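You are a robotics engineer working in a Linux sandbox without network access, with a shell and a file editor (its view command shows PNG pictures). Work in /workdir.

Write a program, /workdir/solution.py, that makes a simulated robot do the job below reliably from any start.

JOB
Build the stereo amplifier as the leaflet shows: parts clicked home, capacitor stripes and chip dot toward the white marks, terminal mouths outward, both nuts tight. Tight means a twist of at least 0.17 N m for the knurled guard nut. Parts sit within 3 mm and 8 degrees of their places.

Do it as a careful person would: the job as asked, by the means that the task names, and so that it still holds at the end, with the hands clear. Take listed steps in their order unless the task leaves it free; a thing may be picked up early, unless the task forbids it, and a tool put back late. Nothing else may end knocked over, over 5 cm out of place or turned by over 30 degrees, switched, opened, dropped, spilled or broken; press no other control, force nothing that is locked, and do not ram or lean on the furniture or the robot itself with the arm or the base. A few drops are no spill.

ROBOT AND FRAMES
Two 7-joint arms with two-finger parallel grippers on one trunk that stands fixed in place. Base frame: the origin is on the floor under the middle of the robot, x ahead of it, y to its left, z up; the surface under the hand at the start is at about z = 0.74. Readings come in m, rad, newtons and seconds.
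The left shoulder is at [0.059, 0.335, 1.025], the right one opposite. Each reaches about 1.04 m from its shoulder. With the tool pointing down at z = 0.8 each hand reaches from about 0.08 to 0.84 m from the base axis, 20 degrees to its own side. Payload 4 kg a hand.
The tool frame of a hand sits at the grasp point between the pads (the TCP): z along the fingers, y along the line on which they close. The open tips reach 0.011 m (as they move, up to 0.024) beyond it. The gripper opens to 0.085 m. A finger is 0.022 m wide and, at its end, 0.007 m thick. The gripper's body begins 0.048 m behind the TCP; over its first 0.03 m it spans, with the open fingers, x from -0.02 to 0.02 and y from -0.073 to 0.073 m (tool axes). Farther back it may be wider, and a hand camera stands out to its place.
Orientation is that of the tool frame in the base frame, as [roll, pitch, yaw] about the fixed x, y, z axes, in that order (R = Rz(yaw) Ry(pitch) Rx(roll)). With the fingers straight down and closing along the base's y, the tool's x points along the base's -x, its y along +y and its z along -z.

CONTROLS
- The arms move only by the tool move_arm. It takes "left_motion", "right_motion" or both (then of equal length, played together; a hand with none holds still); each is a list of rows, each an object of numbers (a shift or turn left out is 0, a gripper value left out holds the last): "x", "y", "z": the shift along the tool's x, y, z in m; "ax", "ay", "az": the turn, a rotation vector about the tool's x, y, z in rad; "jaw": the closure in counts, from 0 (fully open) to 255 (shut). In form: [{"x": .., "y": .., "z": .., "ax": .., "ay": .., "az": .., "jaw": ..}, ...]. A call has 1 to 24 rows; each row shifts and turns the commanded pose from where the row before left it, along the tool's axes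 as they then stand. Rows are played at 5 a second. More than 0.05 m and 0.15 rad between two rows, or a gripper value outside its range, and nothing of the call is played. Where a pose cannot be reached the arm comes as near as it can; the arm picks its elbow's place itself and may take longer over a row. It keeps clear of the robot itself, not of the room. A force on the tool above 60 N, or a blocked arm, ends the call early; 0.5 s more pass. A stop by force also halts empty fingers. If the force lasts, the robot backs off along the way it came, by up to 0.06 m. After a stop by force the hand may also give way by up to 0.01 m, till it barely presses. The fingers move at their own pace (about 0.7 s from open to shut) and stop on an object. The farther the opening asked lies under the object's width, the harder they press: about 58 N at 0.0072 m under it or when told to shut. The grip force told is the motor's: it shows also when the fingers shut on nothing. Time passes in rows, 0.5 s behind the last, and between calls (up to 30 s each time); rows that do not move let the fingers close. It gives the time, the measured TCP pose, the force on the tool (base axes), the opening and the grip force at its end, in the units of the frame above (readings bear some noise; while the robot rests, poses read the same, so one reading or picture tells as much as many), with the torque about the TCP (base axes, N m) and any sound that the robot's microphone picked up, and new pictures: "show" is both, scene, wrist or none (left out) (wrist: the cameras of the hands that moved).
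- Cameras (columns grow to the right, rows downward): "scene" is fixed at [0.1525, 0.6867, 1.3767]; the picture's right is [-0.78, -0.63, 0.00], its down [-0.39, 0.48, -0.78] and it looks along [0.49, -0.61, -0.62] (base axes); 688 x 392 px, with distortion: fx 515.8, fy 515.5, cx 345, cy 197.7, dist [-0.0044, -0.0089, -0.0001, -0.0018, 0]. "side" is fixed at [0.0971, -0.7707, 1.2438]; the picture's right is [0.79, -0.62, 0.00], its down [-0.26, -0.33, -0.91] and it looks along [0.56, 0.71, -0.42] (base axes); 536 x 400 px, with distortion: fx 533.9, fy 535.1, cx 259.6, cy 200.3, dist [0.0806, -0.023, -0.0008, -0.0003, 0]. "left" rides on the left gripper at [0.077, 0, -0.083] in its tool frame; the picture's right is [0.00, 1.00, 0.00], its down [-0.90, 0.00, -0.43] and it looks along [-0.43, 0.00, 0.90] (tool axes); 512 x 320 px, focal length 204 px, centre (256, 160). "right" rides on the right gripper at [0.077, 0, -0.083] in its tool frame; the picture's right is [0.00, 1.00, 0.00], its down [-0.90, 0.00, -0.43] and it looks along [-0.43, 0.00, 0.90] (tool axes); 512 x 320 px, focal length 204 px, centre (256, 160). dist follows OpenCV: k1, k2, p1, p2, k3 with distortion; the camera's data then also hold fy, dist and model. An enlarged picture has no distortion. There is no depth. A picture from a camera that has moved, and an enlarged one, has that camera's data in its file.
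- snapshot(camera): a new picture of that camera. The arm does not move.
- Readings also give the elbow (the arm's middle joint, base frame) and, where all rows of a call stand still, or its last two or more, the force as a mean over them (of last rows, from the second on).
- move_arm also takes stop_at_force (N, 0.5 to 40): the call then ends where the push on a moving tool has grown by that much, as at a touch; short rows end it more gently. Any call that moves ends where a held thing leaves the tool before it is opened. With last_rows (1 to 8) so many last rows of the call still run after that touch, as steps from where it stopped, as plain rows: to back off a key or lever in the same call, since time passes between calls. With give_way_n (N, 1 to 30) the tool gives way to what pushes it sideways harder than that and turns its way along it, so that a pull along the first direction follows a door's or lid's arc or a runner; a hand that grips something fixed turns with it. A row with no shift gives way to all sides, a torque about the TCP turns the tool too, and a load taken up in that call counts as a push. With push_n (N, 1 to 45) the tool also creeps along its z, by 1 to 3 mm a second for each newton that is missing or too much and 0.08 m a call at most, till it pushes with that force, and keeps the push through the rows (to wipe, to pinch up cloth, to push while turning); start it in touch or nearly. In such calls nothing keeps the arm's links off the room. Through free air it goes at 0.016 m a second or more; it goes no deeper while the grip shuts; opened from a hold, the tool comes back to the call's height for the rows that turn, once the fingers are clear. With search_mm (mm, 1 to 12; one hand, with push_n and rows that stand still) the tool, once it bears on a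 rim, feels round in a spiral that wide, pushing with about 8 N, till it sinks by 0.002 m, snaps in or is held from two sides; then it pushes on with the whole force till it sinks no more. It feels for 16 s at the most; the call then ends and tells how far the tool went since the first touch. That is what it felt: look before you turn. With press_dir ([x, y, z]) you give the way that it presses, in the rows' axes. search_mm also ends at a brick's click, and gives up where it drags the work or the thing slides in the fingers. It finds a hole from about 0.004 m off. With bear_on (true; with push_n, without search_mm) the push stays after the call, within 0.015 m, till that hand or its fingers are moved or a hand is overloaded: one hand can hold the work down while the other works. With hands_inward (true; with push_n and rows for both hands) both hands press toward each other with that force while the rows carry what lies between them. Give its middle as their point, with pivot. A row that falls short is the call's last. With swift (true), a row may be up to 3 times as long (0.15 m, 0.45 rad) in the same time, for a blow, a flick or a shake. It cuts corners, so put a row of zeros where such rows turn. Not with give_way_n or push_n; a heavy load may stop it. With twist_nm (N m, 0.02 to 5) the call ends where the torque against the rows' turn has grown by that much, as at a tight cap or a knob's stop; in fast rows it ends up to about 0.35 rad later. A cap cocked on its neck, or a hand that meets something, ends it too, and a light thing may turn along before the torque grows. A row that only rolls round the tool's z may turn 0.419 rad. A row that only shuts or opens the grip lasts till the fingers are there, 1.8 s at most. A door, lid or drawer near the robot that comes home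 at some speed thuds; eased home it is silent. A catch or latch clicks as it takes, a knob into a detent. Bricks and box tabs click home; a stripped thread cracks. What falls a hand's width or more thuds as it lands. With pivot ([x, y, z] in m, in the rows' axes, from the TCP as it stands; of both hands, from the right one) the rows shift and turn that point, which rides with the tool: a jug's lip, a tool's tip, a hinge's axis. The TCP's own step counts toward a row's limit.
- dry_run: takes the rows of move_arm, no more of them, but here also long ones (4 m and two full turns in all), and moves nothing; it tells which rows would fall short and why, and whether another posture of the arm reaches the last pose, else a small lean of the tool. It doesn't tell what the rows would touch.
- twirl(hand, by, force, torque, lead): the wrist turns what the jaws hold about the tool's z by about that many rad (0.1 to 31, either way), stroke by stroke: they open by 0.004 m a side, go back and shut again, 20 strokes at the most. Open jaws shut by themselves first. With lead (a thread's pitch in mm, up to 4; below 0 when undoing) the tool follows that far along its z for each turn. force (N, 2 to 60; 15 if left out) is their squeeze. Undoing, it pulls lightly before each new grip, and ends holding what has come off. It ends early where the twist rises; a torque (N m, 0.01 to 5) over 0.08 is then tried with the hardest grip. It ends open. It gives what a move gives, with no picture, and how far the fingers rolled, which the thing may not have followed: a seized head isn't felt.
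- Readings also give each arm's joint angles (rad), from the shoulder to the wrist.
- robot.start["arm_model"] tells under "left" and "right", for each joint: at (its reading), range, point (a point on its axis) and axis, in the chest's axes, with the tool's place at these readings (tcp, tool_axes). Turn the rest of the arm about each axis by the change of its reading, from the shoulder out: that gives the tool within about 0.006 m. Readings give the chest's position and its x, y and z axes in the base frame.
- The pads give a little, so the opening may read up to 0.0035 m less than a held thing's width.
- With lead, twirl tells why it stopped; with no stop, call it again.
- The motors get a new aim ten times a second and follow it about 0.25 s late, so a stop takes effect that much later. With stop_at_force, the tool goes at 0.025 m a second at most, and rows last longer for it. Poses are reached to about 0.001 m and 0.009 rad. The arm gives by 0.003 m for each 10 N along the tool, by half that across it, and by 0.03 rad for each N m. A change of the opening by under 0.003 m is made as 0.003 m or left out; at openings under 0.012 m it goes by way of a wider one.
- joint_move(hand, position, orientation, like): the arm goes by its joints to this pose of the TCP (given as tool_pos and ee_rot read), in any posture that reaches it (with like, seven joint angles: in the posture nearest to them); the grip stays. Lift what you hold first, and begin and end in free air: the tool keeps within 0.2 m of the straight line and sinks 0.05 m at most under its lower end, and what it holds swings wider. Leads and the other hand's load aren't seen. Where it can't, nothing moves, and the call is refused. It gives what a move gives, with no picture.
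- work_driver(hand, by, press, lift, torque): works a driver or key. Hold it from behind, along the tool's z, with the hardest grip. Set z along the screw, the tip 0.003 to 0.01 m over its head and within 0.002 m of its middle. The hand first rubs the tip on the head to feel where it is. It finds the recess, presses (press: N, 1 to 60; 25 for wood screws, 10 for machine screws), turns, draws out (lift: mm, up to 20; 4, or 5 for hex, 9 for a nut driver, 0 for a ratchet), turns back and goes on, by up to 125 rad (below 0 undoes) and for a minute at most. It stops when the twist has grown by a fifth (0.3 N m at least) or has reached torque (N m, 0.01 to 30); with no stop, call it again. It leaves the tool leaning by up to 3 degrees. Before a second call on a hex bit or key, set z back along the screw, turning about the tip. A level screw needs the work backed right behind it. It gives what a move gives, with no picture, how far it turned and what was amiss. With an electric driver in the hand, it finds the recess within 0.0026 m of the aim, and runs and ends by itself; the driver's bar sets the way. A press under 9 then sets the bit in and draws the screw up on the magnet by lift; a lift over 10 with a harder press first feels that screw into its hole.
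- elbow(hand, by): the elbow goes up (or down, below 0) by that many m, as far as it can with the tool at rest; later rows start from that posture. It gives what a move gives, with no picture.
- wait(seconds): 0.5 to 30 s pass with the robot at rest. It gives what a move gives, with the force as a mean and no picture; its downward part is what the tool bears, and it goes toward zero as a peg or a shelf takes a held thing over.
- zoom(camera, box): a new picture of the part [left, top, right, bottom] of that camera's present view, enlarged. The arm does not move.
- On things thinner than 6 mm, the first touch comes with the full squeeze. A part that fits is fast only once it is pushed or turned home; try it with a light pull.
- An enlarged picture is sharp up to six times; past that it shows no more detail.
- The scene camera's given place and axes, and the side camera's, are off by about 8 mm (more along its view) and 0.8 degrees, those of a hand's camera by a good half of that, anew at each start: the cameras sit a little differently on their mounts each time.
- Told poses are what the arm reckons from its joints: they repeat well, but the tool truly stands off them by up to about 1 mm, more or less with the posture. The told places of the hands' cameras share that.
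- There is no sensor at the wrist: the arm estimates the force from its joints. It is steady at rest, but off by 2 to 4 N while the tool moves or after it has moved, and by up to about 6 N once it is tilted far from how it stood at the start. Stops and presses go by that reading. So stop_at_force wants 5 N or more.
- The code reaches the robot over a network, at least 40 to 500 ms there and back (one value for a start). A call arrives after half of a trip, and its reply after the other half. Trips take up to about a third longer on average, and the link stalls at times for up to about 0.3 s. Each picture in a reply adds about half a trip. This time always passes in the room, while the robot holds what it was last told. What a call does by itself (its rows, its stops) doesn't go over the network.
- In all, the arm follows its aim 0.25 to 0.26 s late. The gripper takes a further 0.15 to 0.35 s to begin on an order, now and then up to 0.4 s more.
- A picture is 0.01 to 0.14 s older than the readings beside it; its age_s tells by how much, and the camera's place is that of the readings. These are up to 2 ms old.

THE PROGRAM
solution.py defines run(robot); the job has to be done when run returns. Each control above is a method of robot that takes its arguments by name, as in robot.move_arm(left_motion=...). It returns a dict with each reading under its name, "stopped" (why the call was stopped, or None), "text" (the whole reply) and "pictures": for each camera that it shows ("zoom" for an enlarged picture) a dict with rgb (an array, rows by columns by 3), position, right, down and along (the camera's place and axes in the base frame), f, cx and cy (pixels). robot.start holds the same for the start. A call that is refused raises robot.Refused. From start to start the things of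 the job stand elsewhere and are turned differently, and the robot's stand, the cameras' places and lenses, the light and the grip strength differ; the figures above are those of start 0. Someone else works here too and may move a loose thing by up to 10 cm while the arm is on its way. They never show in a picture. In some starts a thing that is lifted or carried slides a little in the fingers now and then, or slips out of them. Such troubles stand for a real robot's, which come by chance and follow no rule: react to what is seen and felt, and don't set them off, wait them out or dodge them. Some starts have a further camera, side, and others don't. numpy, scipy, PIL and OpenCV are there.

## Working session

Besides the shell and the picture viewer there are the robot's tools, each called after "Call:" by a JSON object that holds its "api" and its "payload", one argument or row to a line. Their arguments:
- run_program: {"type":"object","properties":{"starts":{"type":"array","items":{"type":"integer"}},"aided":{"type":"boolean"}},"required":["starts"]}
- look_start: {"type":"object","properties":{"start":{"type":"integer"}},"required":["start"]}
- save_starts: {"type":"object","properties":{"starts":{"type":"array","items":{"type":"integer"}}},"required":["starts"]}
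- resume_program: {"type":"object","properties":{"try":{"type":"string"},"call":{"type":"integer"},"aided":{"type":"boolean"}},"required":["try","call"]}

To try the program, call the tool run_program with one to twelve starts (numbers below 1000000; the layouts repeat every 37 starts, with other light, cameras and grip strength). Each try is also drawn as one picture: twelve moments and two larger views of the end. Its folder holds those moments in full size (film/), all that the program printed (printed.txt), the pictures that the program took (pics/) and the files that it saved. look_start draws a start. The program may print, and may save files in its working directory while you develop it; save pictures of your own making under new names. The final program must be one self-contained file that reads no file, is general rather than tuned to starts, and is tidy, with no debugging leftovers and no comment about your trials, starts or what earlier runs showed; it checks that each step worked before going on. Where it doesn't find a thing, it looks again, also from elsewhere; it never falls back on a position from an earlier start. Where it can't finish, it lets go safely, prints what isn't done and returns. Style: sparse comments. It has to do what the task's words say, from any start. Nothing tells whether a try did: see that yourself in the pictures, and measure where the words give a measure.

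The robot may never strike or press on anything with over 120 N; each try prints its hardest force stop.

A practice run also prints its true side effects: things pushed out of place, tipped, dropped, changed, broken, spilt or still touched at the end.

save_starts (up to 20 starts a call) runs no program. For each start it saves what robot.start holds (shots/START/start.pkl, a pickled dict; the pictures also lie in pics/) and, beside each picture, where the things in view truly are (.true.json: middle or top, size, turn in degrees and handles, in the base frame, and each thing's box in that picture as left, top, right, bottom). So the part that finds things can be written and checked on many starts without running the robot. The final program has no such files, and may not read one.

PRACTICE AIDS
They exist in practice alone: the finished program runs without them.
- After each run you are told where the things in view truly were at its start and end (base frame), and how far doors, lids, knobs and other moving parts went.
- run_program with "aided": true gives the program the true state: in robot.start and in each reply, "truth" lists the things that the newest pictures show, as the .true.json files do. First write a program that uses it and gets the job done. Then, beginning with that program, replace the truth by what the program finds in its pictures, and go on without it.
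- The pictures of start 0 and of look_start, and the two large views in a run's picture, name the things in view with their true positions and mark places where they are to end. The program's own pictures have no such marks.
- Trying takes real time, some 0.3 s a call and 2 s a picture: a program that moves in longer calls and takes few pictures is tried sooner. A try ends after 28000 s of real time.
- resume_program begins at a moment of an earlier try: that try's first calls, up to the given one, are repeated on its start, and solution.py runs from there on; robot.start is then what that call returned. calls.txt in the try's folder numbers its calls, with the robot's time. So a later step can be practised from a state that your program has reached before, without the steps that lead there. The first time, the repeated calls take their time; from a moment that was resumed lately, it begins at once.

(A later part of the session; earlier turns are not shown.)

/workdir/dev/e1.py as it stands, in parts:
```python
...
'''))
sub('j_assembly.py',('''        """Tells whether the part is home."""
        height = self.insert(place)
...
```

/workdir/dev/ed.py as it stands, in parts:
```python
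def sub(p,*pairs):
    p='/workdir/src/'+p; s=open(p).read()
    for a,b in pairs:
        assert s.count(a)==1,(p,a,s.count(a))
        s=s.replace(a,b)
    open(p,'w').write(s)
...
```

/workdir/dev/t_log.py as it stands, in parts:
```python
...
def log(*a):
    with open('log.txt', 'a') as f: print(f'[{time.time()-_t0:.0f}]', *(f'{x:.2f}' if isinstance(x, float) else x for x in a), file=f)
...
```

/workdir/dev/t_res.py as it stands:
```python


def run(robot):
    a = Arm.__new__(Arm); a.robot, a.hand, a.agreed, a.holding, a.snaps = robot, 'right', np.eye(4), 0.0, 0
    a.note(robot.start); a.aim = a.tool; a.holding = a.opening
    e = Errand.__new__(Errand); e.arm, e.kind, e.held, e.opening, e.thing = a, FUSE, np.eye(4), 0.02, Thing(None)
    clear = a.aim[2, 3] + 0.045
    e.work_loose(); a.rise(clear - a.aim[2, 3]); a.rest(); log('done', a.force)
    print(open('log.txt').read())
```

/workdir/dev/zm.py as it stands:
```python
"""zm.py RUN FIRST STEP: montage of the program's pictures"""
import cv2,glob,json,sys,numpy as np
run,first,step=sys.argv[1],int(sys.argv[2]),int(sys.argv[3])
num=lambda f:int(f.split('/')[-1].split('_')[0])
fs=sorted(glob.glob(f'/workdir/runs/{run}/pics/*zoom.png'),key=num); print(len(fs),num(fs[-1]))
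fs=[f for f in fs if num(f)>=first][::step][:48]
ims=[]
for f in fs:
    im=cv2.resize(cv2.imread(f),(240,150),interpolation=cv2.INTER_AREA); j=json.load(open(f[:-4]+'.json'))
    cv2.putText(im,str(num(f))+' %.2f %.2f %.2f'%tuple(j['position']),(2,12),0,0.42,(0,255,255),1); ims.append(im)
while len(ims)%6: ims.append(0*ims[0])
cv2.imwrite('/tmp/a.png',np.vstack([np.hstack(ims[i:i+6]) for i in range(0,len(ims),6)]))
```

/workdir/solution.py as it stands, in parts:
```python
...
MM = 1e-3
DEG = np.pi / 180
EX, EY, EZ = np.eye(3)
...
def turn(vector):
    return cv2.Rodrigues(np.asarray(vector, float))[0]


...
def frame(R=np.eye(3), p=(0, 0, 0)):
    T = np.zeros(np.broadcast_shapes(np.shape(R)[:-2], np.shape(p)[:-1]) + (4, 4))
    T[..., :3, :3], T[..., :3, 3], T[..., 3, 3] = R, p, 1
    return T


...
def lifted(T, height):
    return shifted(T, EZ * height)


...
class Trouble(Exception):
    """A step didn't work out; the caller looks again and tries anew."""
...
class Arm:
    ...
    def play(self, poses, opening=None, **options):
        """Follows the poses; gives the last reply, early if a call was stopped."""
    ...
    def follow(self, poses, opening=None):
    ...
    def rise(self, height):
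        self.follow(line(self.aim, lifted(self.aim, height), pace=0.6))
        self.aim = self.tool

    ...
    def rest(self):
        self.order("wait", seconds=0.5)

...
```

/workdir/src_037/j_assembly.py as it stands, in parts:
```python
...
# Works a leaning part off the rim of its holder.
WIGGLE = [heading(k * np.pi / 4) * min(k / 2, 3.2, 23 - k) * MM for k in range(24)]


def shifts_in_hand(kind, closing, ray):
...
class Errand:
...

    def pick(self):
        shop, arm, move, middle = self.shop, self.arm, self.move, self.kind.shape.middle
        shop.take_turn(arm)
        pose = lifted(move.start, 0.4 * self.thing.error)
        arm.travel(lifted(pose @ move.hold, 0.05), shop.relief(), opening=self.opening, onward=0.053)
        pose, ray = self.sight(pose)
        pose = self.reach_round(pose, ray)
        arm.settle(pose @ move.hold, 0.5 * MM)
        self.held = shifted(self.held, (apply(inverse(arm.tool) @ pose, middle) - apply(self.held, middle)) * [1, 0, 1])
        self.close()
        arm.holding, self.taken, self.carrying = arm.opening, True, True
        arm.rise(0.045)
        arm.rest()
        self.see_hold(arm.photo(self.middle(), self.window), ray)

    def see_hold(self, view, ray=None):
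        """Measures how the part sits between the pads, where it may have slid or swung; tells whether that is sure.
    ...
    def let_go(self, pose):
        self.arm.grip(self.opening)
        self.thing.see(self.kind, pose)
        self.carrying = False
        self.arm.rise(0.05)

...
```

Call:
{"api": "resume_program", "payload": {
  "try": "037_start130",
  "call": 427
}}

```text
start 130: the program crashed; ended at 549 s after 0 calls; force stops 0; side effects: ka fuse is still touched; picture: runs/040_start130/film.png
truly, at the start (base frame, m): amplifier chassis middle [0.571, -0.05, 0.787], turned -90.0 degrees; spacer sleeve middle [0.41, -0.22, 0.761], turned -176.0 degrees; spacer sleeve middle [0.688, -0.438, 0.761], turned -108.0 degrees; heat sink middle [0.48, 0.334, 0.756], turned -31.0 degrees; guard plate middle [0.706, -0.05, 0.762], turned -90.0 degrees; amplifier chip middle [0.718, 0.168, 0.754], turned -82.0 degrees; relay middle [0.621, 0.207, 0.756], turned -144.0 degrees; blade fuse middle [0.47, 0.149, 0.748], turned -26.0 degrees; smoothing capacitor middle [0.717, 0.36, 0.751], turned -67.0 degrees; output choke middle [0.772, 0.286, 0.747], turned -126.0 degrees; terminal block middle [0.445, -0.169, 0.747], turned -179.0 degrees; small tone knob middle [0.781, -0.287, 0.748], turned 89.0 degrees; knurled guard nut middle [0.562, -0.286, 0.754], turned -75.0 degrees; smoothing capacitor middle [0.623, 0.335, 0.755], turned 117.0 degrees; output choke middle [0.535, 0.131, 0.755], turned -99.0 degrees; terminal block middle [0.61, -0.239, 0.755], turned -26.0 degrees
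truly, at the end (base frame, m): amplifier chassis middle [0.571, -0.05, 0.787], turned -90.0 degrees; spacer sleeve middle [0.41, -0.22, 0.761], turned -176.0 degrees; spacer sleeve middle [0.688, -0.438, 0.761], turned -108.0 degrees; heat sink middle [0.48, 0.334, 0.756], turned -31.0 degrees; guard plate middle [0.706, -0.05, 0.762], turned -90.0 degrees; amplifier chip middle [0.718, 0.168, 0.754], turned -82.0 degrees; relay middle [0.571, -0.095, 0.778], turned 90.0 degrees; blade fuse middle [0.571, -0.011, 0.78], turned 86.0 degrees; smoothing capacitor middle [0.717, 0.36, 0.751], turned -67.0 degrees; output choke middle [0.772, 0.286, 0.747], turned -126.0 degrees; terminal block middle [0.445, -0.169, 0.747], turned -179.0 degrees; small tone knob middle [0.781, -0.287, 0.748], turned 89.0 degrees; knurled guard nut middle [0.562, -0.286, 0.754], turned -75.0 degrees; smoothing capacitor middle [0.623, 0.336, 0.755], turned 118.0 degrees; output choke middle [0.535, 0.131, 0.755], turned -99.0 degrees; terminal block middle [0.61, -0.239, 0.755], turned -21.0 degrees
Traceback (most recent call last):
  File "solution.py", line 2495, in run
    e.work_loose(); a.rise(clear - a.aim[2, 3]); a.rest(); log('done', a.force)
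    ^^^^^^^^^^^^
AttributeError: 'Errand' object has no attribute 'work_loose'
```

```bash
cd /workdir/dev; python3 - <<'E'
from ed import sub
sub('j_assembly.py',
('''    def pick(self):
''','''    def work_loose(self):
        """Eases a part out of its place, rocking it where it is jammed; a hard pull would lift the chassis."""
        arm, grasp, height = self.arm, self.arm.aim, 0.0
        arm.rest()
        slack = np.clip(arm.force[2], -4, 2)
        for _ in range(14):
            jammed = arm.force[2] < slack - 6
            if height > 0.011 and not jammed:
                return
            height += MM if jammed else 4 * MM
            arm.play([lifted(grasp, height) @ frame(turn(EY * swing * DEG)) for swing in (ROCK if jammed else ROCK[:1])])
            arm.rest()
            log('loose', height * 1e3, jammed, (arm.tool - grasp)[:3, 3] * 1e3, arm.force, slack)
        if arm.force[2] < slack - 10:
            arm.follow([grasp] * 2)
            self.let_go(arm.tool @ self.held)
            raise Trouble(f"the {self.kind.name} is jammed")

    def pick(self):
'''),
('''        arm.holding, self.taken, self.carrying = arm.opening, True, True
        arm.rise(0.045)
''','''        arm.holding, self.taken, self.carrying = arm.opening, True, True
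        clear = arm.aim[2, 3] + 0.045
        if any(np.linalg.norm((shop.board @ place - pose)[:2, 3]) < 0.015 for place in self.kind.places):
            self.work_loose()
        arm.rise(clear - arm.aim[2, 3])
'''),
('''for k in range(24)]
''','''for k in range(24)]
ROCK = 0, 2, 4, 2, 0, -2, -4, -2, 0  # degrees
'''))
E
python3 build.py t_log.py t_res.py; grep -c work_loose ../solution.py
```

```text
final: lines 2424 long []
3
```

Call:
{"api": "resume_program", "payload": {
  "try": "037_start130",
  "call": 427
}}

```text
start 130: the program ran to its end; ended at 565 s after 13 calls; force stops 0; side effects: ka fuse is still touched; picture: runs/041_start130/film.png
truly, at the start (base frame, m): amplifier chassis middle [0.571, -0.05, 0.787], turned -90.0 degrees; spacer sleeve middle [0.41, -0.22, 0.761], turned -176.0 degrees; spacer sleeve middle [0.688, -0.438, 0.761], turned -108.0 degrees; heat sink middle [0.48, 0.334, 0.756], turned -31.0 degrees; guard plate middle [0.706, -0.05, 0.762], turned -90.0 degrees; amplifier chip middle [0.718, 0.168, 0.754], turned -82.0 degrees; relay middle [0.621, 0.207, 0.756], turned -144.0 degrees; blade fuse middle [0.47, 0.149, 0.748], turned -26.0 degrees; smoothing capacitor middle [0.717, 0.36, 0.751], turned -67.0 degrees; output choke middle [0.772, 0.286, 0.747], turned -126.0 degrees; terminal block middle [0.445, -0.169, 0.747], turned -179.0 degrees; small tone knob middle [0.781, -0.287, 0.748], turned 89.0 degrees; knurled guard nut middle [0.562, -0.286, 0.754], turned -75.0 degrees; smoothing capacitor middle [0.623, 0.335, 0.755], turned 117.0 degrees; output choke middle [0.535, 0.131, 0.755], turned -99.0 degrees; terminal block middle [0.61, -0.239, 0.755], turned -26.0 degrees
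truly, at the end (base frame, m): amplifier chassis middle [0.571, -0.05, 0.787], turned -91.0 degrees; spacer sleeve middle [0.41, -0.22, 0.761], turned -176.0 degrees; spacer sleeve middle [0.688, -0.438, 0.761], turned -108.0 degrees; heat sink middle [0.48, 0.334, 0.756], turned -31.0 degrees; guard plate middle [0.706, -0.05, 0.762], turned -90.0 degrees; amplifier chip middle [0.718, 0.168, 0.754], turned -82.0 degrees; relay middle [0.57, -0.095, 0.778], turned 88.0 degrees; blade fuse middle [0.571, -0.012, 0.824], turned 81.0 degrees; smoothing capacitor middle [0.717, 0.36, 0.751], turned -67.0 degrees; output choke middle [0.772, 0.286, 0.747], turned -126.0 degrees; terminal block middle [0.445, -0.169, 0.747], turned -179.0 degrees; small tone knob middle [0.781, -0.287, 0.748], turned 89.0 degrees; knurled guard nut middle [0.562, -0.286, 0.754], turned -75.0 degrees; smoothing capacitor middle [0.623, 0.336, 0.755], turned 118.0 degrees; output choke middle [0.535, 0.131, 0.755], turned -99.0 degrees; terminal block middle [0.61, -0.239, 0.755], turned -26.0 degrees
[8] loose 4.00 False [-0.1  0.2  0.1] [ 0.9  1.1 -5.4] 2.00
[14] loose 5.00 True [-0.5  1.1  1.1] [  1.6   0.8 -10.7] 2.00
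[20] loose 6.00 True [-0.2 -0.2  5.9] [-0.9  1.3  0.2] 2.00
[23] loose 10.00 False [-0.7 -0.2 10.2] [-1.2  0.3 -0.7] 2.00
[26] loose 14.00 False [-0.5 -0.4 13.6] [-1.   0.8  0.3] 2.00
[29] done [-1.   0.9 -1.2]
```

```bash
cd /workdir/dev; python3 build.py final; python3 lint.py; diff final_037.py ../solution.py
```

```text
final: lines 2424 long []
unused globals ['run']
unused methods []
unused attrs []
long lines [] lines 2424
1955a1956
> ROCK = 0, 2, 4, 2, 0, -2, -4, -2, 0  # degrees
2028a2030,2046
>     def work_loose(self):
>         """Eases a part out of its place, rocking it where it is jammed; a hard pull would lift the chassis."""
>         arm, grasp, height = self.arm, self.arm.aim, 0.0
>         arm.rest()
>         slack = np.clip(arm.force[2], -4, 2)
>         for _ in range(14):
>             jammed = arm.force[2] < slack - 6
>             if height > 0.011 and not jammed:
>                 return
>             height += MM if jammed else 4 * MM
>             arm.play([lifted(grasp, height) @ frame(turn(EY * swing * DEG)) for swing in (ROCK if jammed else ROCK[:1])])
>             arm.rest()
>         if arm.force[2] < slack - 10:
>             arm.follow([grasp] * 2)
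>             self.let_go(arm.tool @ self.held)
>             raise Trouble(f"the {self.kind.name} is jammed")
> 
2040c2058,2061
<         arm.rise(0.045)
---
>         clear = arm.aim[2, 3] + 0.045
>         if any(np.linalg.norm((shop.board @ place - pose)[:2, 3]) < 0.015 for place in self.kind.places):
>             self.work_loose()
>         arm.rise(clear - arm.aim[2, 3])
```

Call:
{"api": "run_program", "payload": {
  "starts": [135,136,137,138,139,140,141,142,143,144,145,146]
}}

```text
start 135: the program ran to its end; ended at 2166 s after 1266 calls; force stops 0; side effects: none; picture: runs/042_start135/film.png
truly, at the start (base frame, m): amplifier chassis middle [0.621, 0.0, 0.787], turned -90.0 degrees; spacer sleeve middle [0.499, -0.057, 0.761], turned -88.0 degrees; spacer sleeve middle [0.838, -0.327, 0.761], turned 55.0 degrees; heat sink middle [0.477, 0.199, 0.751], turned 31.0 degrees; guard plate middle [0.756, 0.0, 0.762], turned -90.0 degrees; amplifier chip middle [0.512, 0.414, 0.746], turned -168.0 degrees; relay middle [0.497, 0.072, 0.748], turned -28.0 degrees; blade fuse middle [0.766, 0.282, 0.751], turned 42.0 degrees; smoothing capacitor middle [0.444, 0.416, 0.751], turned 15.0 degrees; output choke middle [0.65, 0.44, 0.747], turned 131.0 degrees; terminal block middle [0.699, -0.295, 0.755], turned -168.0 degrees; small tone knob middle [0.768, -0.358, 0.756], turned 75.0 degrees; knurled guard nut middle [0.616, -0.431, 0.746], turned -85.0 degrees; smoothing capacitor middle [0.628, 0.218, 0.759], turned 133.0 degrees; output choke middle [0.559, 0.198, 0.755], turned 150.0 degrees; terminal block middle [0.819, -0.442, 0.747], turned 73.0 degrees
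truly, at the end (base frame, m): amplifier chassis middle [0.621, 0.0, 0.787], turned -90.0 degrees; spacer sleeve middle [0.669, 0.052, 0.789], turned -38.0 degrees; spacer sleeve middle [0.669, -0.143, 0.789], turned 130.0 degrees; heat sink middle [0.67, -0.045, 0.794], turned 90.0 degrees; guard plate middle [0.669, -0.046, 0.812], turned -90.0 degrees; amplifier chip middle [0.669, -0.046, 0.777], turned -90.0 degrees; relay middle [0.621, -0.045, 0.778], turned -90.0 degrees; blade fuse middle [0.621, 0.039, 0.778], turned 90.0 degrees; smoothing capacitor middle [0.669, -0.107, 0.787], turned -89.0 degrees; output choke middle [0.621, -0.087, 0.777], turned 0.0 degrees; terminal block middle [0.621, -0.135, 0.779], turned -89.0 degrees; small tone knob middle [0.571, -0.021, 0.783], turned 149.0 degrees; knurled guard nut middle [0.669, -0.143, 0.821], turned -32.0 degrees; smoothing capacitor middle [0.669, 0.015, 0.787], turned -91.0 degrees; output choke middle [0.621, -0.003, 0.777], turned 90.0 degrees; terminal block middle [0.571, -0.135, 0.779], turned -90.0 degrees

start 136: the program ran to its end; ended at 1986 s after 1097 calls; force stops 0; side effects: none; picture: runs/042_start136/film.png
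truly, at the start (base frame, m): amplifier chassis middle [0.571, 0.1, 0.787], turned -90.0 degrees; spacer sleeve middle [0.419, -0.058, 0.761], turned 156.0 degrees; spacer sleeve middle [0.629, -0.309, 0.761], turned 115.0 degrees; heat sink middle [0.421, 0.341, 0.751], turned 159.0 degrees; guard plate middle [0.706, 0.1, 0.762], turned -90.0 degrees; amplifier chip middle [0.45, 0.272, 0.746], turned -4.0 degrees; relay middle [0.698, 0.351, 0.756], turned -149.0 degrees; blade fuse middle [0.516, 0.318, 0.751], turned 74.0 degrees; smoothing capacitor middle [0.641, 0.502, 0.751], turned 89.0 degrees; output choke middle [0.705, 0.242, 0.755], turned -76.0 degrees; terminal block middle [0.542, -0.221, 0.755], turned -3.0 degrees; small tone knob middle [0.653, -0.195, 0.756], turned -111.0 degrees; knurled guard nut middle [0.528, -0.3, 0.746], turned 134.0 degrees; smoothing capacitor middle [0.723, 0.482, 0.756], turned 62.0 degrees; output choke middle [0.562, 0.448, 0.755], turned -66.0 degrees; terminal block middle [0.709, -0.056, 0.755], turned -123.0 degrees
truly, at the end (base frame, m): amplifier chassis middle [0.571, 0.101, 0.787], turned -90.0 degrees; spacer sleeve middle [0.619, 0.151, 0.789], turned 75.0 degrees; spacer sleeve middle [0.619, -0.043, 0.789], turned -167.0 degrees; heat sink middle [0.619, 0.055, 0.794], turned -90.0 degrees; guard plate middle [0.62, 0.054, 0.812], turned -90.0 degrees; amplifier chip middle [0.619, 0.055, 0.777], turned -89.0 degrees; relay middle [0.571, 0.056, 0.778], turned -90.0 degrees; blade fuse middle [0.571, 0.139, 0.778], turned 91.0 degrees; smoothing capacitor middle [0.619, -0.006, 0.787], turned -90.0 degrees; output choke middle [0.571, 0.098, 0.777], turned -180.0 degrees; terminal block middle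 [0.521, -0.035, 0.779], turned -90.0 degrees; small tone knob middle [0.521, 0.129, 0.783], turned 25.0 degrees; knurled guard nut middle [0.619, -0.042, 0.821], turned 115.0 degrees; smoothing capacitor middle [0.619, 0.116, 0.787], turned -89.0 degrees; output choke middle [0.571, 0.014, 0.777], turned 90.0 degrees; terminal block middle [0.571, -0.034, 0.779], turned -90.0 degrees

start 137: the program ran to its end; ended at 1817 s after 1074 calls; force stops 0; side effects: none; picture: runs/042_start137/film.png
truly, at the start (base frame, m): amplifier chassis middle [0.621, 0.0, 0.787], turned -90.0 degrees; spacer sleeve middle [0.763, -0.335, 0.769], turned -146.0 degrees; spacer sleeve middle [0.841, -0.337, 0.761], turned -16.0 degrees; heat sink middle [0.506, 0.193, 0.756], turned -6.0 degrees; guard plate middle [0.756, 0.0, 0.762], turned -90.0 degrees; amplifier chip middle [0.481, 0.375, 0.746], turned -153.0 degrees; relay middle [0.695, 0.313, 0.756], turned 33.0 degrees; blade fuse middle [0.498, 0.253, 0.743], turned 104.0 degrees; smoothing capacitor middle [0.649, 0.377, 0.757], turned 116.0 degrees; output choke middle [0.604, 0.254, 0.755], turned 8.0 degrees; terminal block middle [0.636, -0.387, 0.749], turned -62.0 degrees; small tone knob middle [0.611, -0.253, 0.756], turned -5.0 degrees; knurled guard nut middle [0.554, -0.19, 0.754], turned -88.0 degrees; smoothing capacitor middle [0.507, 0.095, 0.753], turned -177.0 degrees; output choke middle [0.705, 0.405, 0.747], turned -38.0 degrees; terminal block middle [0.703, -0.449, 0.747], turned 36.0 degrees
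truly, at the end (base frame, m): amplifier chassis middle [0.622, 0.0, 0.787], turned -90.0 degrees; spacer sleeve middle [0.669, 0.051, 0.789], turned -85.0 degrees; spacer sleeve middle [0.67, -0.143, 0.789], turned 66.0 degrees; heat sink middle [0.669, -0.045, 0.794], turned -90.0 degrees; guard plate middle [0.67, -0.045, 0.812], turned -90.0 degrees; amplifier chip middle [0.67, -0.046, 0.776], turned -90.0 degrees; relay middle [0.622, -0.045, 0.778], turned -90.0 degrees; blade fuse middle [0.621, 0.039, 0.778], turned 90.0 degrees; smoothing capacitor middle [0.67, -0.107, 0.787], turned -91.0 degrees; output choke middle [0.622, -0.003, 0.777], turned -180.0 degrees; terminal block middle [0.622, -0.135, 0.779], turned -89.0 degrees; small tone knob middle [0.571, 0.028, 0.783], turned 55.0 degrees; knurled guard nut middle [0.67, -0.143, 0.821], turned -17.0 degrees; smoothing capacitor middle [0.669, 0.015, 0.787], turned -91.0 degrees; output choke middle [0.622, -0.087, 0.777], turned 0.0 degrees; terminal block middle [0.572, -0.135, 0.779], turned -90.0 degrees

start 138: the program ran to its end; ended at 1993 s after 1153 calls; force stops 0; side effects: none; picture: runs/042_start138/film.png
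truly, at the start (base frame, m): amplifier chassis middle [0.571, 0.05, 0.787], turned -90.0 degrees; spacer sleeve middle [0.545, -0.183, 0.769], turned -38.0 degrees; spacer sleeve middle [0.768, -0.2, 0.746], turned 94.0 degrees; heat sink middle [0.523, 0.331, 0.759], turned 125.0 degrees; guard plate middle [0.706, 0.05, 0.762], turned -90.0 degrees; amplifier chip middle [0.569, 0.249, 0.754], turned -125.0 degrees; relay middle [0.437, 0.106, 0.748], turned 162.0 degrees; blade fuse middle [0.606, 0.28, 0.751], turned 18.0 degrees; smoothing capacitor middle [0.636, 0.394, 0.759], turned -121.0 degrees; output choke middle [0.561, 0.494, 0.747], turned 105.0 degrees; terminal block middle [0.761, -0.314, 0.749], turned -26.0 degrees; small tone knob middle [0.757, -0.218, 0.752], turned 125.0 degrees; knurled guard nut middle [0.62, -0.186, 0.754], turned 69.0 degrees; smoothing capacitor middle [0.739, 0.27, 0.759], turned 65.0 degrees; output choke middle [0.611, 0.334, 0.755], turned 3.0 degrees; terminal block middle [0.502, -0.199, 0.755], turned -77.0 degrees
truly, at the end (base frame, m): amplifier chassis middle [0.571, 0.05, 0.787], turned -90.0 degrees; spacer sleeve middle [0.62, 0.1, 0.789], turned -38.0 degrees; spacer sleeve middle [0.619, -0.093, 0.789], turned -68.0 degrees; heat sink middle [0.62, 0.004, 0.794], turned -90.0 degrees; guard plate middle [0.619, 0.004, 0.812], turned -90.0 degrees; amplifier chip middle [0.619, 0.004, 0.776], turned -90.0 degrees; relay middle [0.571, 0.005, 0.778], turned -90.0 degrees; blade fuse middle [0.571, 0.089, 0.779], turned 90.0 degrees; smoothing capacitor middle [0.619, -0.057, 0.787], turned -91.0 degrees; output choke middle [0.571, -0.037, 0.777], turned -90.0 degrees; terminal block middle [0.521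, -0.085, 0.779], turned -90.0 degrees; small tone knob middle [0.521, 0.079, 0.783], turned 81.0 degrees; knurled guard nut middle [0.62, -0.093, 0.821], turned 166.0 degrees; smoothing capacitor middle [0.619, 0.065, 0.787], turned -91.0 degrees; output choke middle [0.571, 0.047, 0.777], turned 90.0 degrees; terminal block middle [0.571, -0.085, 0.779], turned -90.0 degrees

start 139: the program ran to its end; ended at 2328 s after 1158 calls; force stops 0; side effects: none; picture: runs/042_start139/film.png
truly, at the start (base frame, m): amplifier chassis middle [0.571, 0.05, 0.787], turned -90.0 degrees; spacer sleeve middle [0.723, -0.348, 0.761], turned 71.0 degrees; spacer sleeve middle [0.356, -0.08, 0.761], turned -24.0 degrees; heat sink middle [0.622, 0.496, 0.751], turned -163.0 degrees; guard plate middle [0.706, 0.05, 0.762], turned -90.0 degrees; amplifier chip middle [0.639, 0.282, 0.754], turned 4.0 degrees; relay middle [0.619, 0.378, 0.756], turned -1.0 degrees; blade fuse middle [0.527, 0.323, 0.751], turned -41.0 degrees; smoothing capacitor middle [0.724, 0.275, 0.759], turned 143.0 degrees; output choke middle [0.43, 0.12, 0.747], turned -100.0 degrees; terminal block middle [0.399, -0.104, 0.747], turned 95.0 degrees; small tone knob middle [0.375, -0.343, 0.748], turned 107.0 degrees; knurled guard nut middle [0.362, -0.159, 0.746], turned -99.0 degrees; smoothing capacitor middle [0.597, 0.264, 0.759], turned 40.0 degrees; output choke middle [0.543, 0.367, 0.755], turned 89.0 degrees; terminal block middle [0.719, -0.12, 0.755], turned -172.0 degrees
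truly, at the end (base frame, m): amplifier chassis middle [0.571, 0.05, 0.787], turned -90.0 degrees; spacer sleeve middle [0.618, -0.093, 0.789], turned -71.0 degrees; spacer sleeve middle [0.619, 0.101, 0.789], turned 128.0 degrees; heat sink middle [0.619, 0.004, 0.794], turned -90.0 degrees; guard plate middle [0.619, 0.004, 0.812], turned -90.0 degrees; amplifier chip middle [0.619, 0.004, 0.777], turned -90.0 degrees; relay middle [0.571, 0.005, 0.778], turned 90.0 degrees; blade fuse middle [0.571, 0.089, 0.778], turned 90.0 degrees; smoothing capacitor middle [0.618, -0.057, 0.787], turned -89.0 degrees; output choke middle [0.571, 0.047, 0.777], turned 180.0 degrees; terminal block middle [0.52, -0.085, 0.779], turned -90.0 degrees; small tone knob middle [0.521, 0.029, 0.783], turned 30.0 degrees; knurled guard nut middle [0.618, -0.093, 0.821], turned -7.0 degrees; smoothing capacitor middle [0.619, 0.065, 0.787], turned -91.0 degrees; output choke middle [0.57, -0.037, 0.777], turned 0.0 degrees; terminal block middle [0.57, -0.085, 0.779], turned -90.0 degrees

start 140: the program ran to its end; ended at 7510 s after 4868 calls; force stops 0; side effects: ka cap1 on the floor; picture: runs/042_start140/film.png
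truly, at the start (base frame, m): amplifier chassis middle [0.621, -0.05, 0.787], turned -90.0 degrees; spacer sleeve middle [0.718, -0.363, 0.769], turned 29.0 degrees; spacer sleeve middle [0.862, -0.313, 0.761], turned -25.0 degrees; heat sink middle [0.767, 0.284, 0.759], turned 59.0 degrees; guard plate middle [0.756, -0.05, 0.762], turned -90.0 degrees; amplifier chip middle [0.542, 0.149, 0.754], turned 37.0 degrees; relay middle [0.688, 0.385, 0.748], turned 104.0 degrees; blade fuse middle [0.832, 0.211, 0.743], turned 2.0 degrees; smoothing capacitor middle [0.767, 0.15, 0.759], turned 96.0 degrees; output choke middle [0.765, 0.226, 0.755], turned 77.0 degrees; terminal block middle [0.592, -0.253, 0.755], turned -180.0 degrees; small tone knob middle [0.535, -0.292, 0.756], turned 173.0 degrees; knurled guard nut middle [0.471, -0.099, 0.746], turned 109.0 degrees; smoothing capacitor middle [0.481, 0.339, 0.751], turned 113.0 degrees; output choke middle [0.703, 0.169, 0.755], turned 145.0 degrees; terminal block middle [0.678, -0.355, 0.755], turned 118.0 degrees
truly, at the end (base frame, m): amplifier chassis middle [0.621, -0.05, 0.787], turned -90.0 degrees; spacer sleeve middle [0.718, -0.363, 0.769], turned 28.0 degrees; spacer sleeve middle [0.862, -0.313, 0.761], turned -25.0 degrees; heat sink middle [0.767, 0.284, 0.759], turned 59.0 degrees; guard plate middle [0.756, -0.05, 0.762], turned -90.0 degrees; amplifier chip middle [0.669, -0.096, 0.777], turned -90.0 degrees; relay middle [0.621, -0.095, 0.778], turned -90.0 degrees; blade fuse middle [0.621, -0.011, 0.778], turned 90.0 degrees; smoothing capacitor middle [0.489, 0.378, 0.011], turned 44.0 degrees; output choke middle [0.621, -0.137, 0.777], turned 90.0 degrees; terminal block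 middle [0.621, -0.185, 0.779], turned -90.0 degrees; small tone knob middle [0.535, -0.292, 0.756], turned 173.0 degrees; knurled guard nut middle [0.471, -0.099, 0.746], turned 109.0 degrees; smoothing capacitor middle [0.669, -0.035, 0.787], turned -91.0 degrees; output choke middle [0.621, -0.053, 0.777], turned 90.0 degrees; terminal block middle [0.571, -0.185, 0.779], turned -90.0 degrees
Stopped: no capacitor is to be found. Not put in: capacitor, heat sink, sleeve, sleeve, guard plate, nut, nut, volume knob, tone knob, tone knob

start 141: the program ran to its end; ended at 1996 s after 1181 calls; force stops 0; side effects: none; picture: runs/042_start141/film.png
truly, at the start (base frame, m): amplifier chassis middle [0.571, 0.1, 0.787], turned -90.0 degrees; spacer sleeve middle [0.611, -0.203, 0.769], turned 59.0 degrees; spacer sleeve middle [0.439, 0.038, 0.761], turned -27.0 degrees; heat sink middle [0.515, 0.528, 0.751], turned -173.0 degrees; guard plate middle [0.706, 0.1, 0.762], turned -90.0 degrees; amplifier chip middle [0.608, 0.313, 0.754], turned -75.0 degrees; relay middle [0.713, 0.269, 0.756], turned 140.0 degrees; blade fuse middle [0.723, 0.404, 0.751], turned 24.0 degrees; smoothing capacitor middle [0.456, 0.235, 0.753], turned -168.0 degrees; output choke middle [0.618, 0.39, 0.755], turned -6.0 degrees; terminal block middle [0.565, -0.319, 0.747], turned -98.0 degrees; small tone knob middle [0.763, -0.303, 0.748], turned -74.0 degrees; knurled guard nut middle [0.572, -0.369, 0.746], turned 147.0 degrees; smoothing capacitor middle [0.453, 0.321, 0.751], turned 171.0 degrees; output choke middle [0.814, 0.384, 0.747], turned -67.0 degrees; terminal block middle [0.48, -0.181, 0.755], turned -168.0 degrees
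truly, at the end (base frame, m): amplifier chassis middle [0.571, 0.1, 0.787], turned -90.0 degrees; spacer sleeve middle [0.618, -0.043, 0.789], turned -154.0 degrees; spacer sleeve middle [0.62, 0.151, 0.789], turned 106.0 degrees; heat sink middle [0.619, 0.053, 0.794], turned -90.0 degrees; guard plate middle [0.619, 0.053, 0.812], turned 90.0 degrees; amplifier chip middle [0.619, 0.054, 0.777], turned -90.0 degrees; relay middle [0.571, 0.055, 0.778], turned -90.0 degrees; blade fuse middle [0.571, 0.138, 0.778], turned 90.0 degrees; smoothing capacitor middle [0.619, 0.115, 0.787], turned -89.0 degrees; output choke middle [0.571, 0.097, 0.777], turned -90.0 degrees; terminal block middle [0.521, -0.035, 0.779], turned -90.0 degrees; small tone knob middle [0.521, 0.079, 0.783], turned 57.0 degrees; knurled guard nut middle [0.619, -0.043, 0.821], turned 175.0 degrees; smoothing capacitor middle [0.619, -0.007, 0.787], turned -90.0 degrees; output choke middle [0.571, 0.013, 0.777], turned 180.0 degrees; terminal block middle [0.571, -0.036, 0.779], turned -90.0 degrees

start 142: the program ran to its end; ended at 1955 s after 1012 calls; force stops 0; side effects: none; picture: runs/042_start142/film.png
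truly, at the start (base frame, m): amplifier chassis middle [0.571, 0.05, 0.787], turned -90.0 degrees; spacer sleeve middle [0.726, -0.235, 0.769], turned 37.0 degrees; spacer sleeve middle [0.504, -0.352, 0.761], turned 82.0 degrees; heat sink middle [0.591, 0.303, 0.759], turned 169.0 degrees; guard plate middle [0.706, 0.05, 0.762], turned -90.0 degrees; amplifier chip middle [0.704, 0.221, 0.754], turned 126.0 degrees; relay middle [0.692, 0.43, 0.751], turned -103.0 degrees; blade fuse middle [0.792, 0.305, 0.743], turned 17.0 degrees; smoothing capacitor middle [0.514, 0.487, 0.751], turned -94.0 degrees; output choke middle [0.652, 0.276, 0.755], turned 5.0 degrees; terminal block middle [0.737, -0.112, 0.755], turned -114.0 degrees; small tone knob middle [0.722, -0.314, 0.756], turned 29.0 degrees; knurled guard nut middle [0.707, -0.404, 0.746], turned 49.0 degrees; smoothing capacitor middle [0.776, 0.405, 0.751], turned -159.0 degrees; output choke middle [0.707, 0.337, 0.755], turned 26.0 degrees; terminal block middle [0.444, 0.107, 0.747], turned 135.0 degrees
truly, at the end (base frame, m): amplifier chassis middle [0.571, 0.05, 0.787], turned -90.0 degrees; spacer sleeve middle [0.619, 0.101, 0.789], turned 122.0 degrees; spacer sleeve middle [0.62, -0.093, 0.789], turned 27.0 degrees; heat sink middle [0.62, 0.004, 0.794], turned -90.0 degrees; guard plate middle [0.62, 0.005, 0.812], turned -90.0 degrees; amplifier chip middle [0.619, 0.004, 0.777], turned -90.0 degrees; relay middle [0.571, 0.005, 0.778], turned 90.0 degrees; blade fuse middle [0.571, 0.089, 0.778], turned 90.0 degrees; smoothing capacitor middle [0.62, -0.057, 0.787], turned -89.0 degrees; output choke middle [0.571, 0.047, 0.777], turned -180.0 degrees; terminal block middle [0.572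, -0.085, 0.779], turned -90.0 degrees; small tone knob middle [0.521, 0.029, 0.783], turned 90.0 degrees; knurled guard nut middle [0.62, -0.093, 0.821], turned 175.0 degrees; smoothing capacitor middle [0.619, 0.065, 0.787], turned -89.0 degrees; output choke middle [0.572, -0.037, 0.777], turned -180.0 degrees; terminal block middle [0.522, -0.085, 0.779], turned -90.0 degrees

start 143: the program ran to its end; ended at 1830 s after 1023 calls; force stops 0; side effects: none; picture: runs/042_start143/film.png
truly, at the start (base frame, m): amplifier chassis middle [0.621, -0.05, 0.787], turned -90.0 degrees; spacer sleeve middle [0.585, -0.469, 0.761], turned 60.0 degrees; spacer sleeve middle [0.653, -0.277, 0.769], turned -38.0 degrees; heat sink middle [0.571, 0.174, 0.759], turned -16.0 degrees; guard plate middle [0.756, -0.05, 0.762], turned -90.0 degrees; amplifier chip middle [0.908, 0.218, 0.746], turned 18.0 degrees; relay middle [0.666, 0.389, 0.748], turned -177.0 degrees; blade fuse middle [0.584, 0.267, 0.751], turned -94.0 degrees; smoothing capacitor middle [0.483, -0.001, 0.751], turned 100.0 degrees; output choke middle [0.724, 0.376, 0.747], turned -92.0 degrees; terminal block middle [0.656, -0.515, 0.747], turned 12.0 degrees; small tone knob middle [0.713, -0.304, 0.756], turned -73.0 degrees; knurled guard nut middle [0.624, -0.366, 0.754], turned 102.0 degrees; smoothing capacitor middle [0.769, 0.189, 0.759], turned 141.0 degrees; output choke middle [0.771, 0.084, 0.755], turned -90.0 degrees; terminal block middle [0.448, -0.219, 0.747], turned -19.0 degrees
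truly, at the end (base frame, m): amplifier chassis middle [0.62, -0.05, 0.787], turned -90.0 degrees; spacer sleeve middle [0.669, -0.193, 0.789], turned 156.0 degrees; spacer sleeve middle [0.669, 0.001, 0.789], turned 100.0 degrees; heat sink middle [0.668, -0.096, 0.794], turned -90.0 degrees; guard plate middle [0.669, -0.095, 0.812], turned -90.0 degrees; amplifier chip middle [0.668, -0.096, 0.777], turned -90.0 degrees; relay middle [0.62, -0.095, 0.778], turned 90.0 degrees; blade fuse middle [0.621, -0.011, 0.778], turned 90.0 degrees; smoothing capacitor middle [0.669, -0.035, 0.787], turned -88.0 degrees; output choke middle [0.62, -0.137, 0.777], turned -91.0 degrees; terminal block middle [0.57, -0.185, 0.779], turned -90.0 degrees; small tone knob middle [0.571, -0.021, 0.783], turned -14.0 degrees; knurled guard nut middle [0.668, -0.193, 0.821], turned 121.0 degrees; smoothing capacitor middle [0.668, -0.157, 0.787], turned -90.0 degrees; output choke middle [0.62, -0.053, 0.777], turned -180.0 degrees; terminal block middle [0.62, -0.185, 0.779], turned -90.0 degrees

start 144: the program ran to its end; ended at 1894 s after 1156 calls; force stops 0; side effects: none; picture: runs/042_start144/film.png
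truly, at the start (base frame, m): amplifier chassis middle [0.571, -0.05, 0.787], turned -90.0 degrees; spacer sleeve middle [0.785, -0.293, 0.761], turned -152.0 degrees; spacer sleeve middle [0.481, -0.254, 0.769], turned -28.0 degrees; heat sink middle [0.551, 0.342, 0.756], turned 43.0 degrees; guard plate middle [0.706, -0.05, 0.762], turned -90.0 degrees; amplifier chip middle [0.451, 0.363, 0.746], turned -159.0 degrees; relay middle [0.645, 0.312, 0.756], turned 84.0 degrees; blade fuse middle [0.417, 0.141, 0.743], turned -109.0 degrees; smoothing capacitor middle [0.572, 0.165, 0.759], turned -57.0 degrees; output choke middle [0.505, 0.203, 0.755], turned -76.0 degrees; terminal block middle [0.685, -0.222, 0.755], turned -29.0 degrees; small tone knob middle [0.372, -0.198, 0.748], turned 173.0 degrees; knurled guard nut middle [0.835, -0.366, 0.746], turned 49.0 degrees; smoothing capacitor middle [0.741, 0.199, 0.759], turned -45.0 degrees; output choke middle [0.488, 0.15, 0.755], turned -79.0 degrees; terminal block middle [0.4, -0.4, 0.747], turned -27.0 degrees
truly, at the end (base frame, m): amplifier chassis middle [0.571, -0.05, 0.787], turned -90.0 degrees; spacer sleeve middle [0.618, -0.194, 0.789], turned 114.0 degrees; spacer sleeve middle [0.619, 0.001, 0.789], turned 43.0 degrees; heat sink middle [0.618, -0.096, 0.794], turned -90.0 degrees; guard plate middle [0.618, -0.095, 0.812], turned -90.0 degrees; amplifier chip middle [0.618, -0.096, 0.777], turned -90.0 degrees; relay middle [0.57, -0.095, 0.778], turned -90.0 degrees; blade fuse middle [0.571, -0.011, 0.778], turned 90.0 degrees; smoothing capacitor middle [0.619, -0.035, 0.787], turned -90.0 degrees; output choke middle [0.57, -0.137, 0.777], turned 0.0 degrees; terminal block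 middle [0.57, -0.185, 0.779], turned -91.0 degrees; small tone knob middle [0.521, -0.021, 0.783], turned 28.0 degrees; knurled guard nut middle [0.618, -0.193, 0.821], turned 129.0 degrees; smoothing capacitor middle [0.618, -0.157, 0.787], turned -90.0 degrees; output choke middle [0.571, -0.053, 0.777], turned -180.0 degrees; terminal block middle [0.52, -0.185, 0.779], turned -90.0 degrees

start 145: the program ran to its end; ended at 2987 s after 1488 calls; force stops 0; side effects: none; picture: runs/042_start145/film.png
truly, at the start (base frame, m): amplifier chassis middle [0.571, -0.05, 0.787], turned -90.0 degrees; spacer sleeve middle [0.69, -0.41, 0.769], turned -106.0 degrees; spacer sleeve middle [0.455, -0.269, 0.746], turned -90.0 degrees; heat sink middle [0.496, 0.389, 0.751], turned -135.0 degrees; guard plate middle [0.706, -0.05, 0.762], turned -90.0 degrees; amplifier chip middle [0.566, 0.221, 0.754], turned 104.0 degrees; relay middle [0.418, 0.176, 0.748], turned -179.0 degrees; blade fuse middle [0.516, 0.24, 0.751], turned 86.0 degrees; smoothing capacitor middle [0.65, 0.388, 0.751], turned -79.0 degrees; output choke middle [0.822, 0.268, 0.747], turned 149.0 degrees; terminal block middle [0.421, -0.433, 0.747], turned -114.0 degrees; small tone knob middle [0.332, -0.193, 0.748], turned 123.0 degrees; knurled guard nut middle [0.735, -0.349, 0.754], turned -52.0 degrees; smoothing capacitor middle [0.808, 0.203, 0.751], turned 140.0 degrees; output choke middle [0.744, 0.208, 0.755], turned 10.0 degrees; terminal block middle [0.844, -0.37, 0.747], turned -114.0 degrees
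truly, at the end (base frame, m): amplifier chassis middle [0.57, -0.051, 0.787], turned -91.0 degrees; spacer sleeve middle [0.617, -0.194, 0.789], turned 21.0 degrees; spacer sleeve middle [0.618, 0.0, 0.789], turned 154.0 degrees; heat sink middle [0.617, -0.098, 0.794], turned 89.0 degrees; guard plate middle [0.617, -0.098, 0.812], turned -91.0 degrees; amplifier chip middle [0.617, -0.097, 0.777], turned -91.0 degrees; relay middle [0.57, -0.096, 0.778], turned -91.0 degrees; blade fuse middle [0.57, -0.011, 0.778], turned 89.0 degrees; smoothing capacitor middle [0.617, -0.158, 0.787], turned -91.0 degrees; output choke middle [0.569, -0.138, 0.777], turned 89.0 degrees; terminal block middle [0.519, -0.185, 0.779], turned -90.0 degrees; small tone knob middle [0.52, -0.071, 0.783], turned -6.0 degrees; knurled guard nut middle [0.616, -0.194, 0.821], turned -129.0 degrees; smoothing capacitor middle [0.618, -0.036, 0.787], turned -91.0 degrees; output choke middle [0.57, -0.054, 0.777], turned -91.0 degrees; terminal block middle [0.569, -0.186, 0.779], turned -91.0 degrees

start 146: the program ran to its end; ended at 1809 s after 1048 calls; force stops 0; side effects: none; picture: runs/042_start146/film.png
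truly, at the start (base frame, m): amplifier chassis middle [0.571, 0.05, 0.787], turned -90.0 degrees; spacer sleeve middle [0.636, -0.222, 0.769], turned -169.0 degrees; spacer sleeve middle [0.439, -0.067, 0.761], turned -148.0 degrees; heat sink middle [0.494, 0.478, 0.751], turned 97.0 degrees; guard plate middle [0.706, 0.05, 0.762], turned -90.0 degrees; amplifier chip middle [0.56, 0.334, 0.754], turned 177.0 degrees; relay middle [0.561, 0.375, 0.756], turned -152.0 degrees; blade fuse middle [0.459, 0.007, 0.743], turned 37.0 degrees; smoothing capacitor middle [0.758, 0.363, 0.755], turned 34.0 degrees; output choke middle [0.492, 0.248, 0.755], turned 85.0 degrees; terminal block middle [0.669, -0.276, 0.755], turned -65.0 degrees; small tone knob middle [0.491, -0.359, 0.748], turned 72.0 degrees; knurled guard nut middle [0.729, -0.225, 0.754], turned -101.0 degrees; smoothing capacitor middle [0.459, 0.206, 0.755], turned 151.0 degrees; output choke middle [0.638, 0.3, 0.755], turned 20.0 degrees; terminal block middle [0.572, -0.296, 0.755], turned 120.0 degrees
truly, at the end (base frame, m): amplifier chassis middle [0.571, 0.05, 0.787], turned -90.0 degrees; spacer sleeve middle [0.619, -0.093, 0.789], turned -70.0 degrees; spacer sleeve middle [0.619, 0.101, 0.789], turned -126.0 degrees; heat sink middle [0.619, 0.004, 0.794], turned -90.0 degrees; guard plate middle [0.619, 0.003, 0.812], turned -90.0 degrees; amplifier chip middle [0.619, 0.004, 0.777], turned -90.0 degrees; relay middle [0.571, 0.005, 0.778], turned -90.0 degrees; blade fuse middle [0.571, 0.089, 0.778], turned -90.0 degrees; smoothing capacitor middle [0.619, -0.057, 0.787], turned -90.0 degrees; output choke middle [0.571, 0.047, 0.777], turned -90.0 degrees; terminal block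 middle [0.57, -0.085, 0.779], turned -90.0 degrees; small tone knob middle [0.521, 0.029, 0.783], turned -151.0 degrees; knurled guard nut middle [0.618, -0.093, 0.821], turned 6.0 degrees; smoothing capacitor middle [0.619, 0.065, 0.787], turned -91.0 degrees; output choke middle [0.571, -0.037, 0.777], turned -180.0 degrees; terminal block middle [0.52, -0.085, 0.779], turned -90.0 degrees
```

```bash
cd /workdir; cp solution.py dev/final_042.py; for s in runs/042_start*; do cat $s/printed.txt; done; python3 dev/zm.py 042_start140 440 3
```

```text
Stopped: no capacitor is to be found. Not put in: capacitor, heat sink, sleeve, sleeve, guard plate, nut, nut, volume knob, tone knob, tone knob
1080 4959
```

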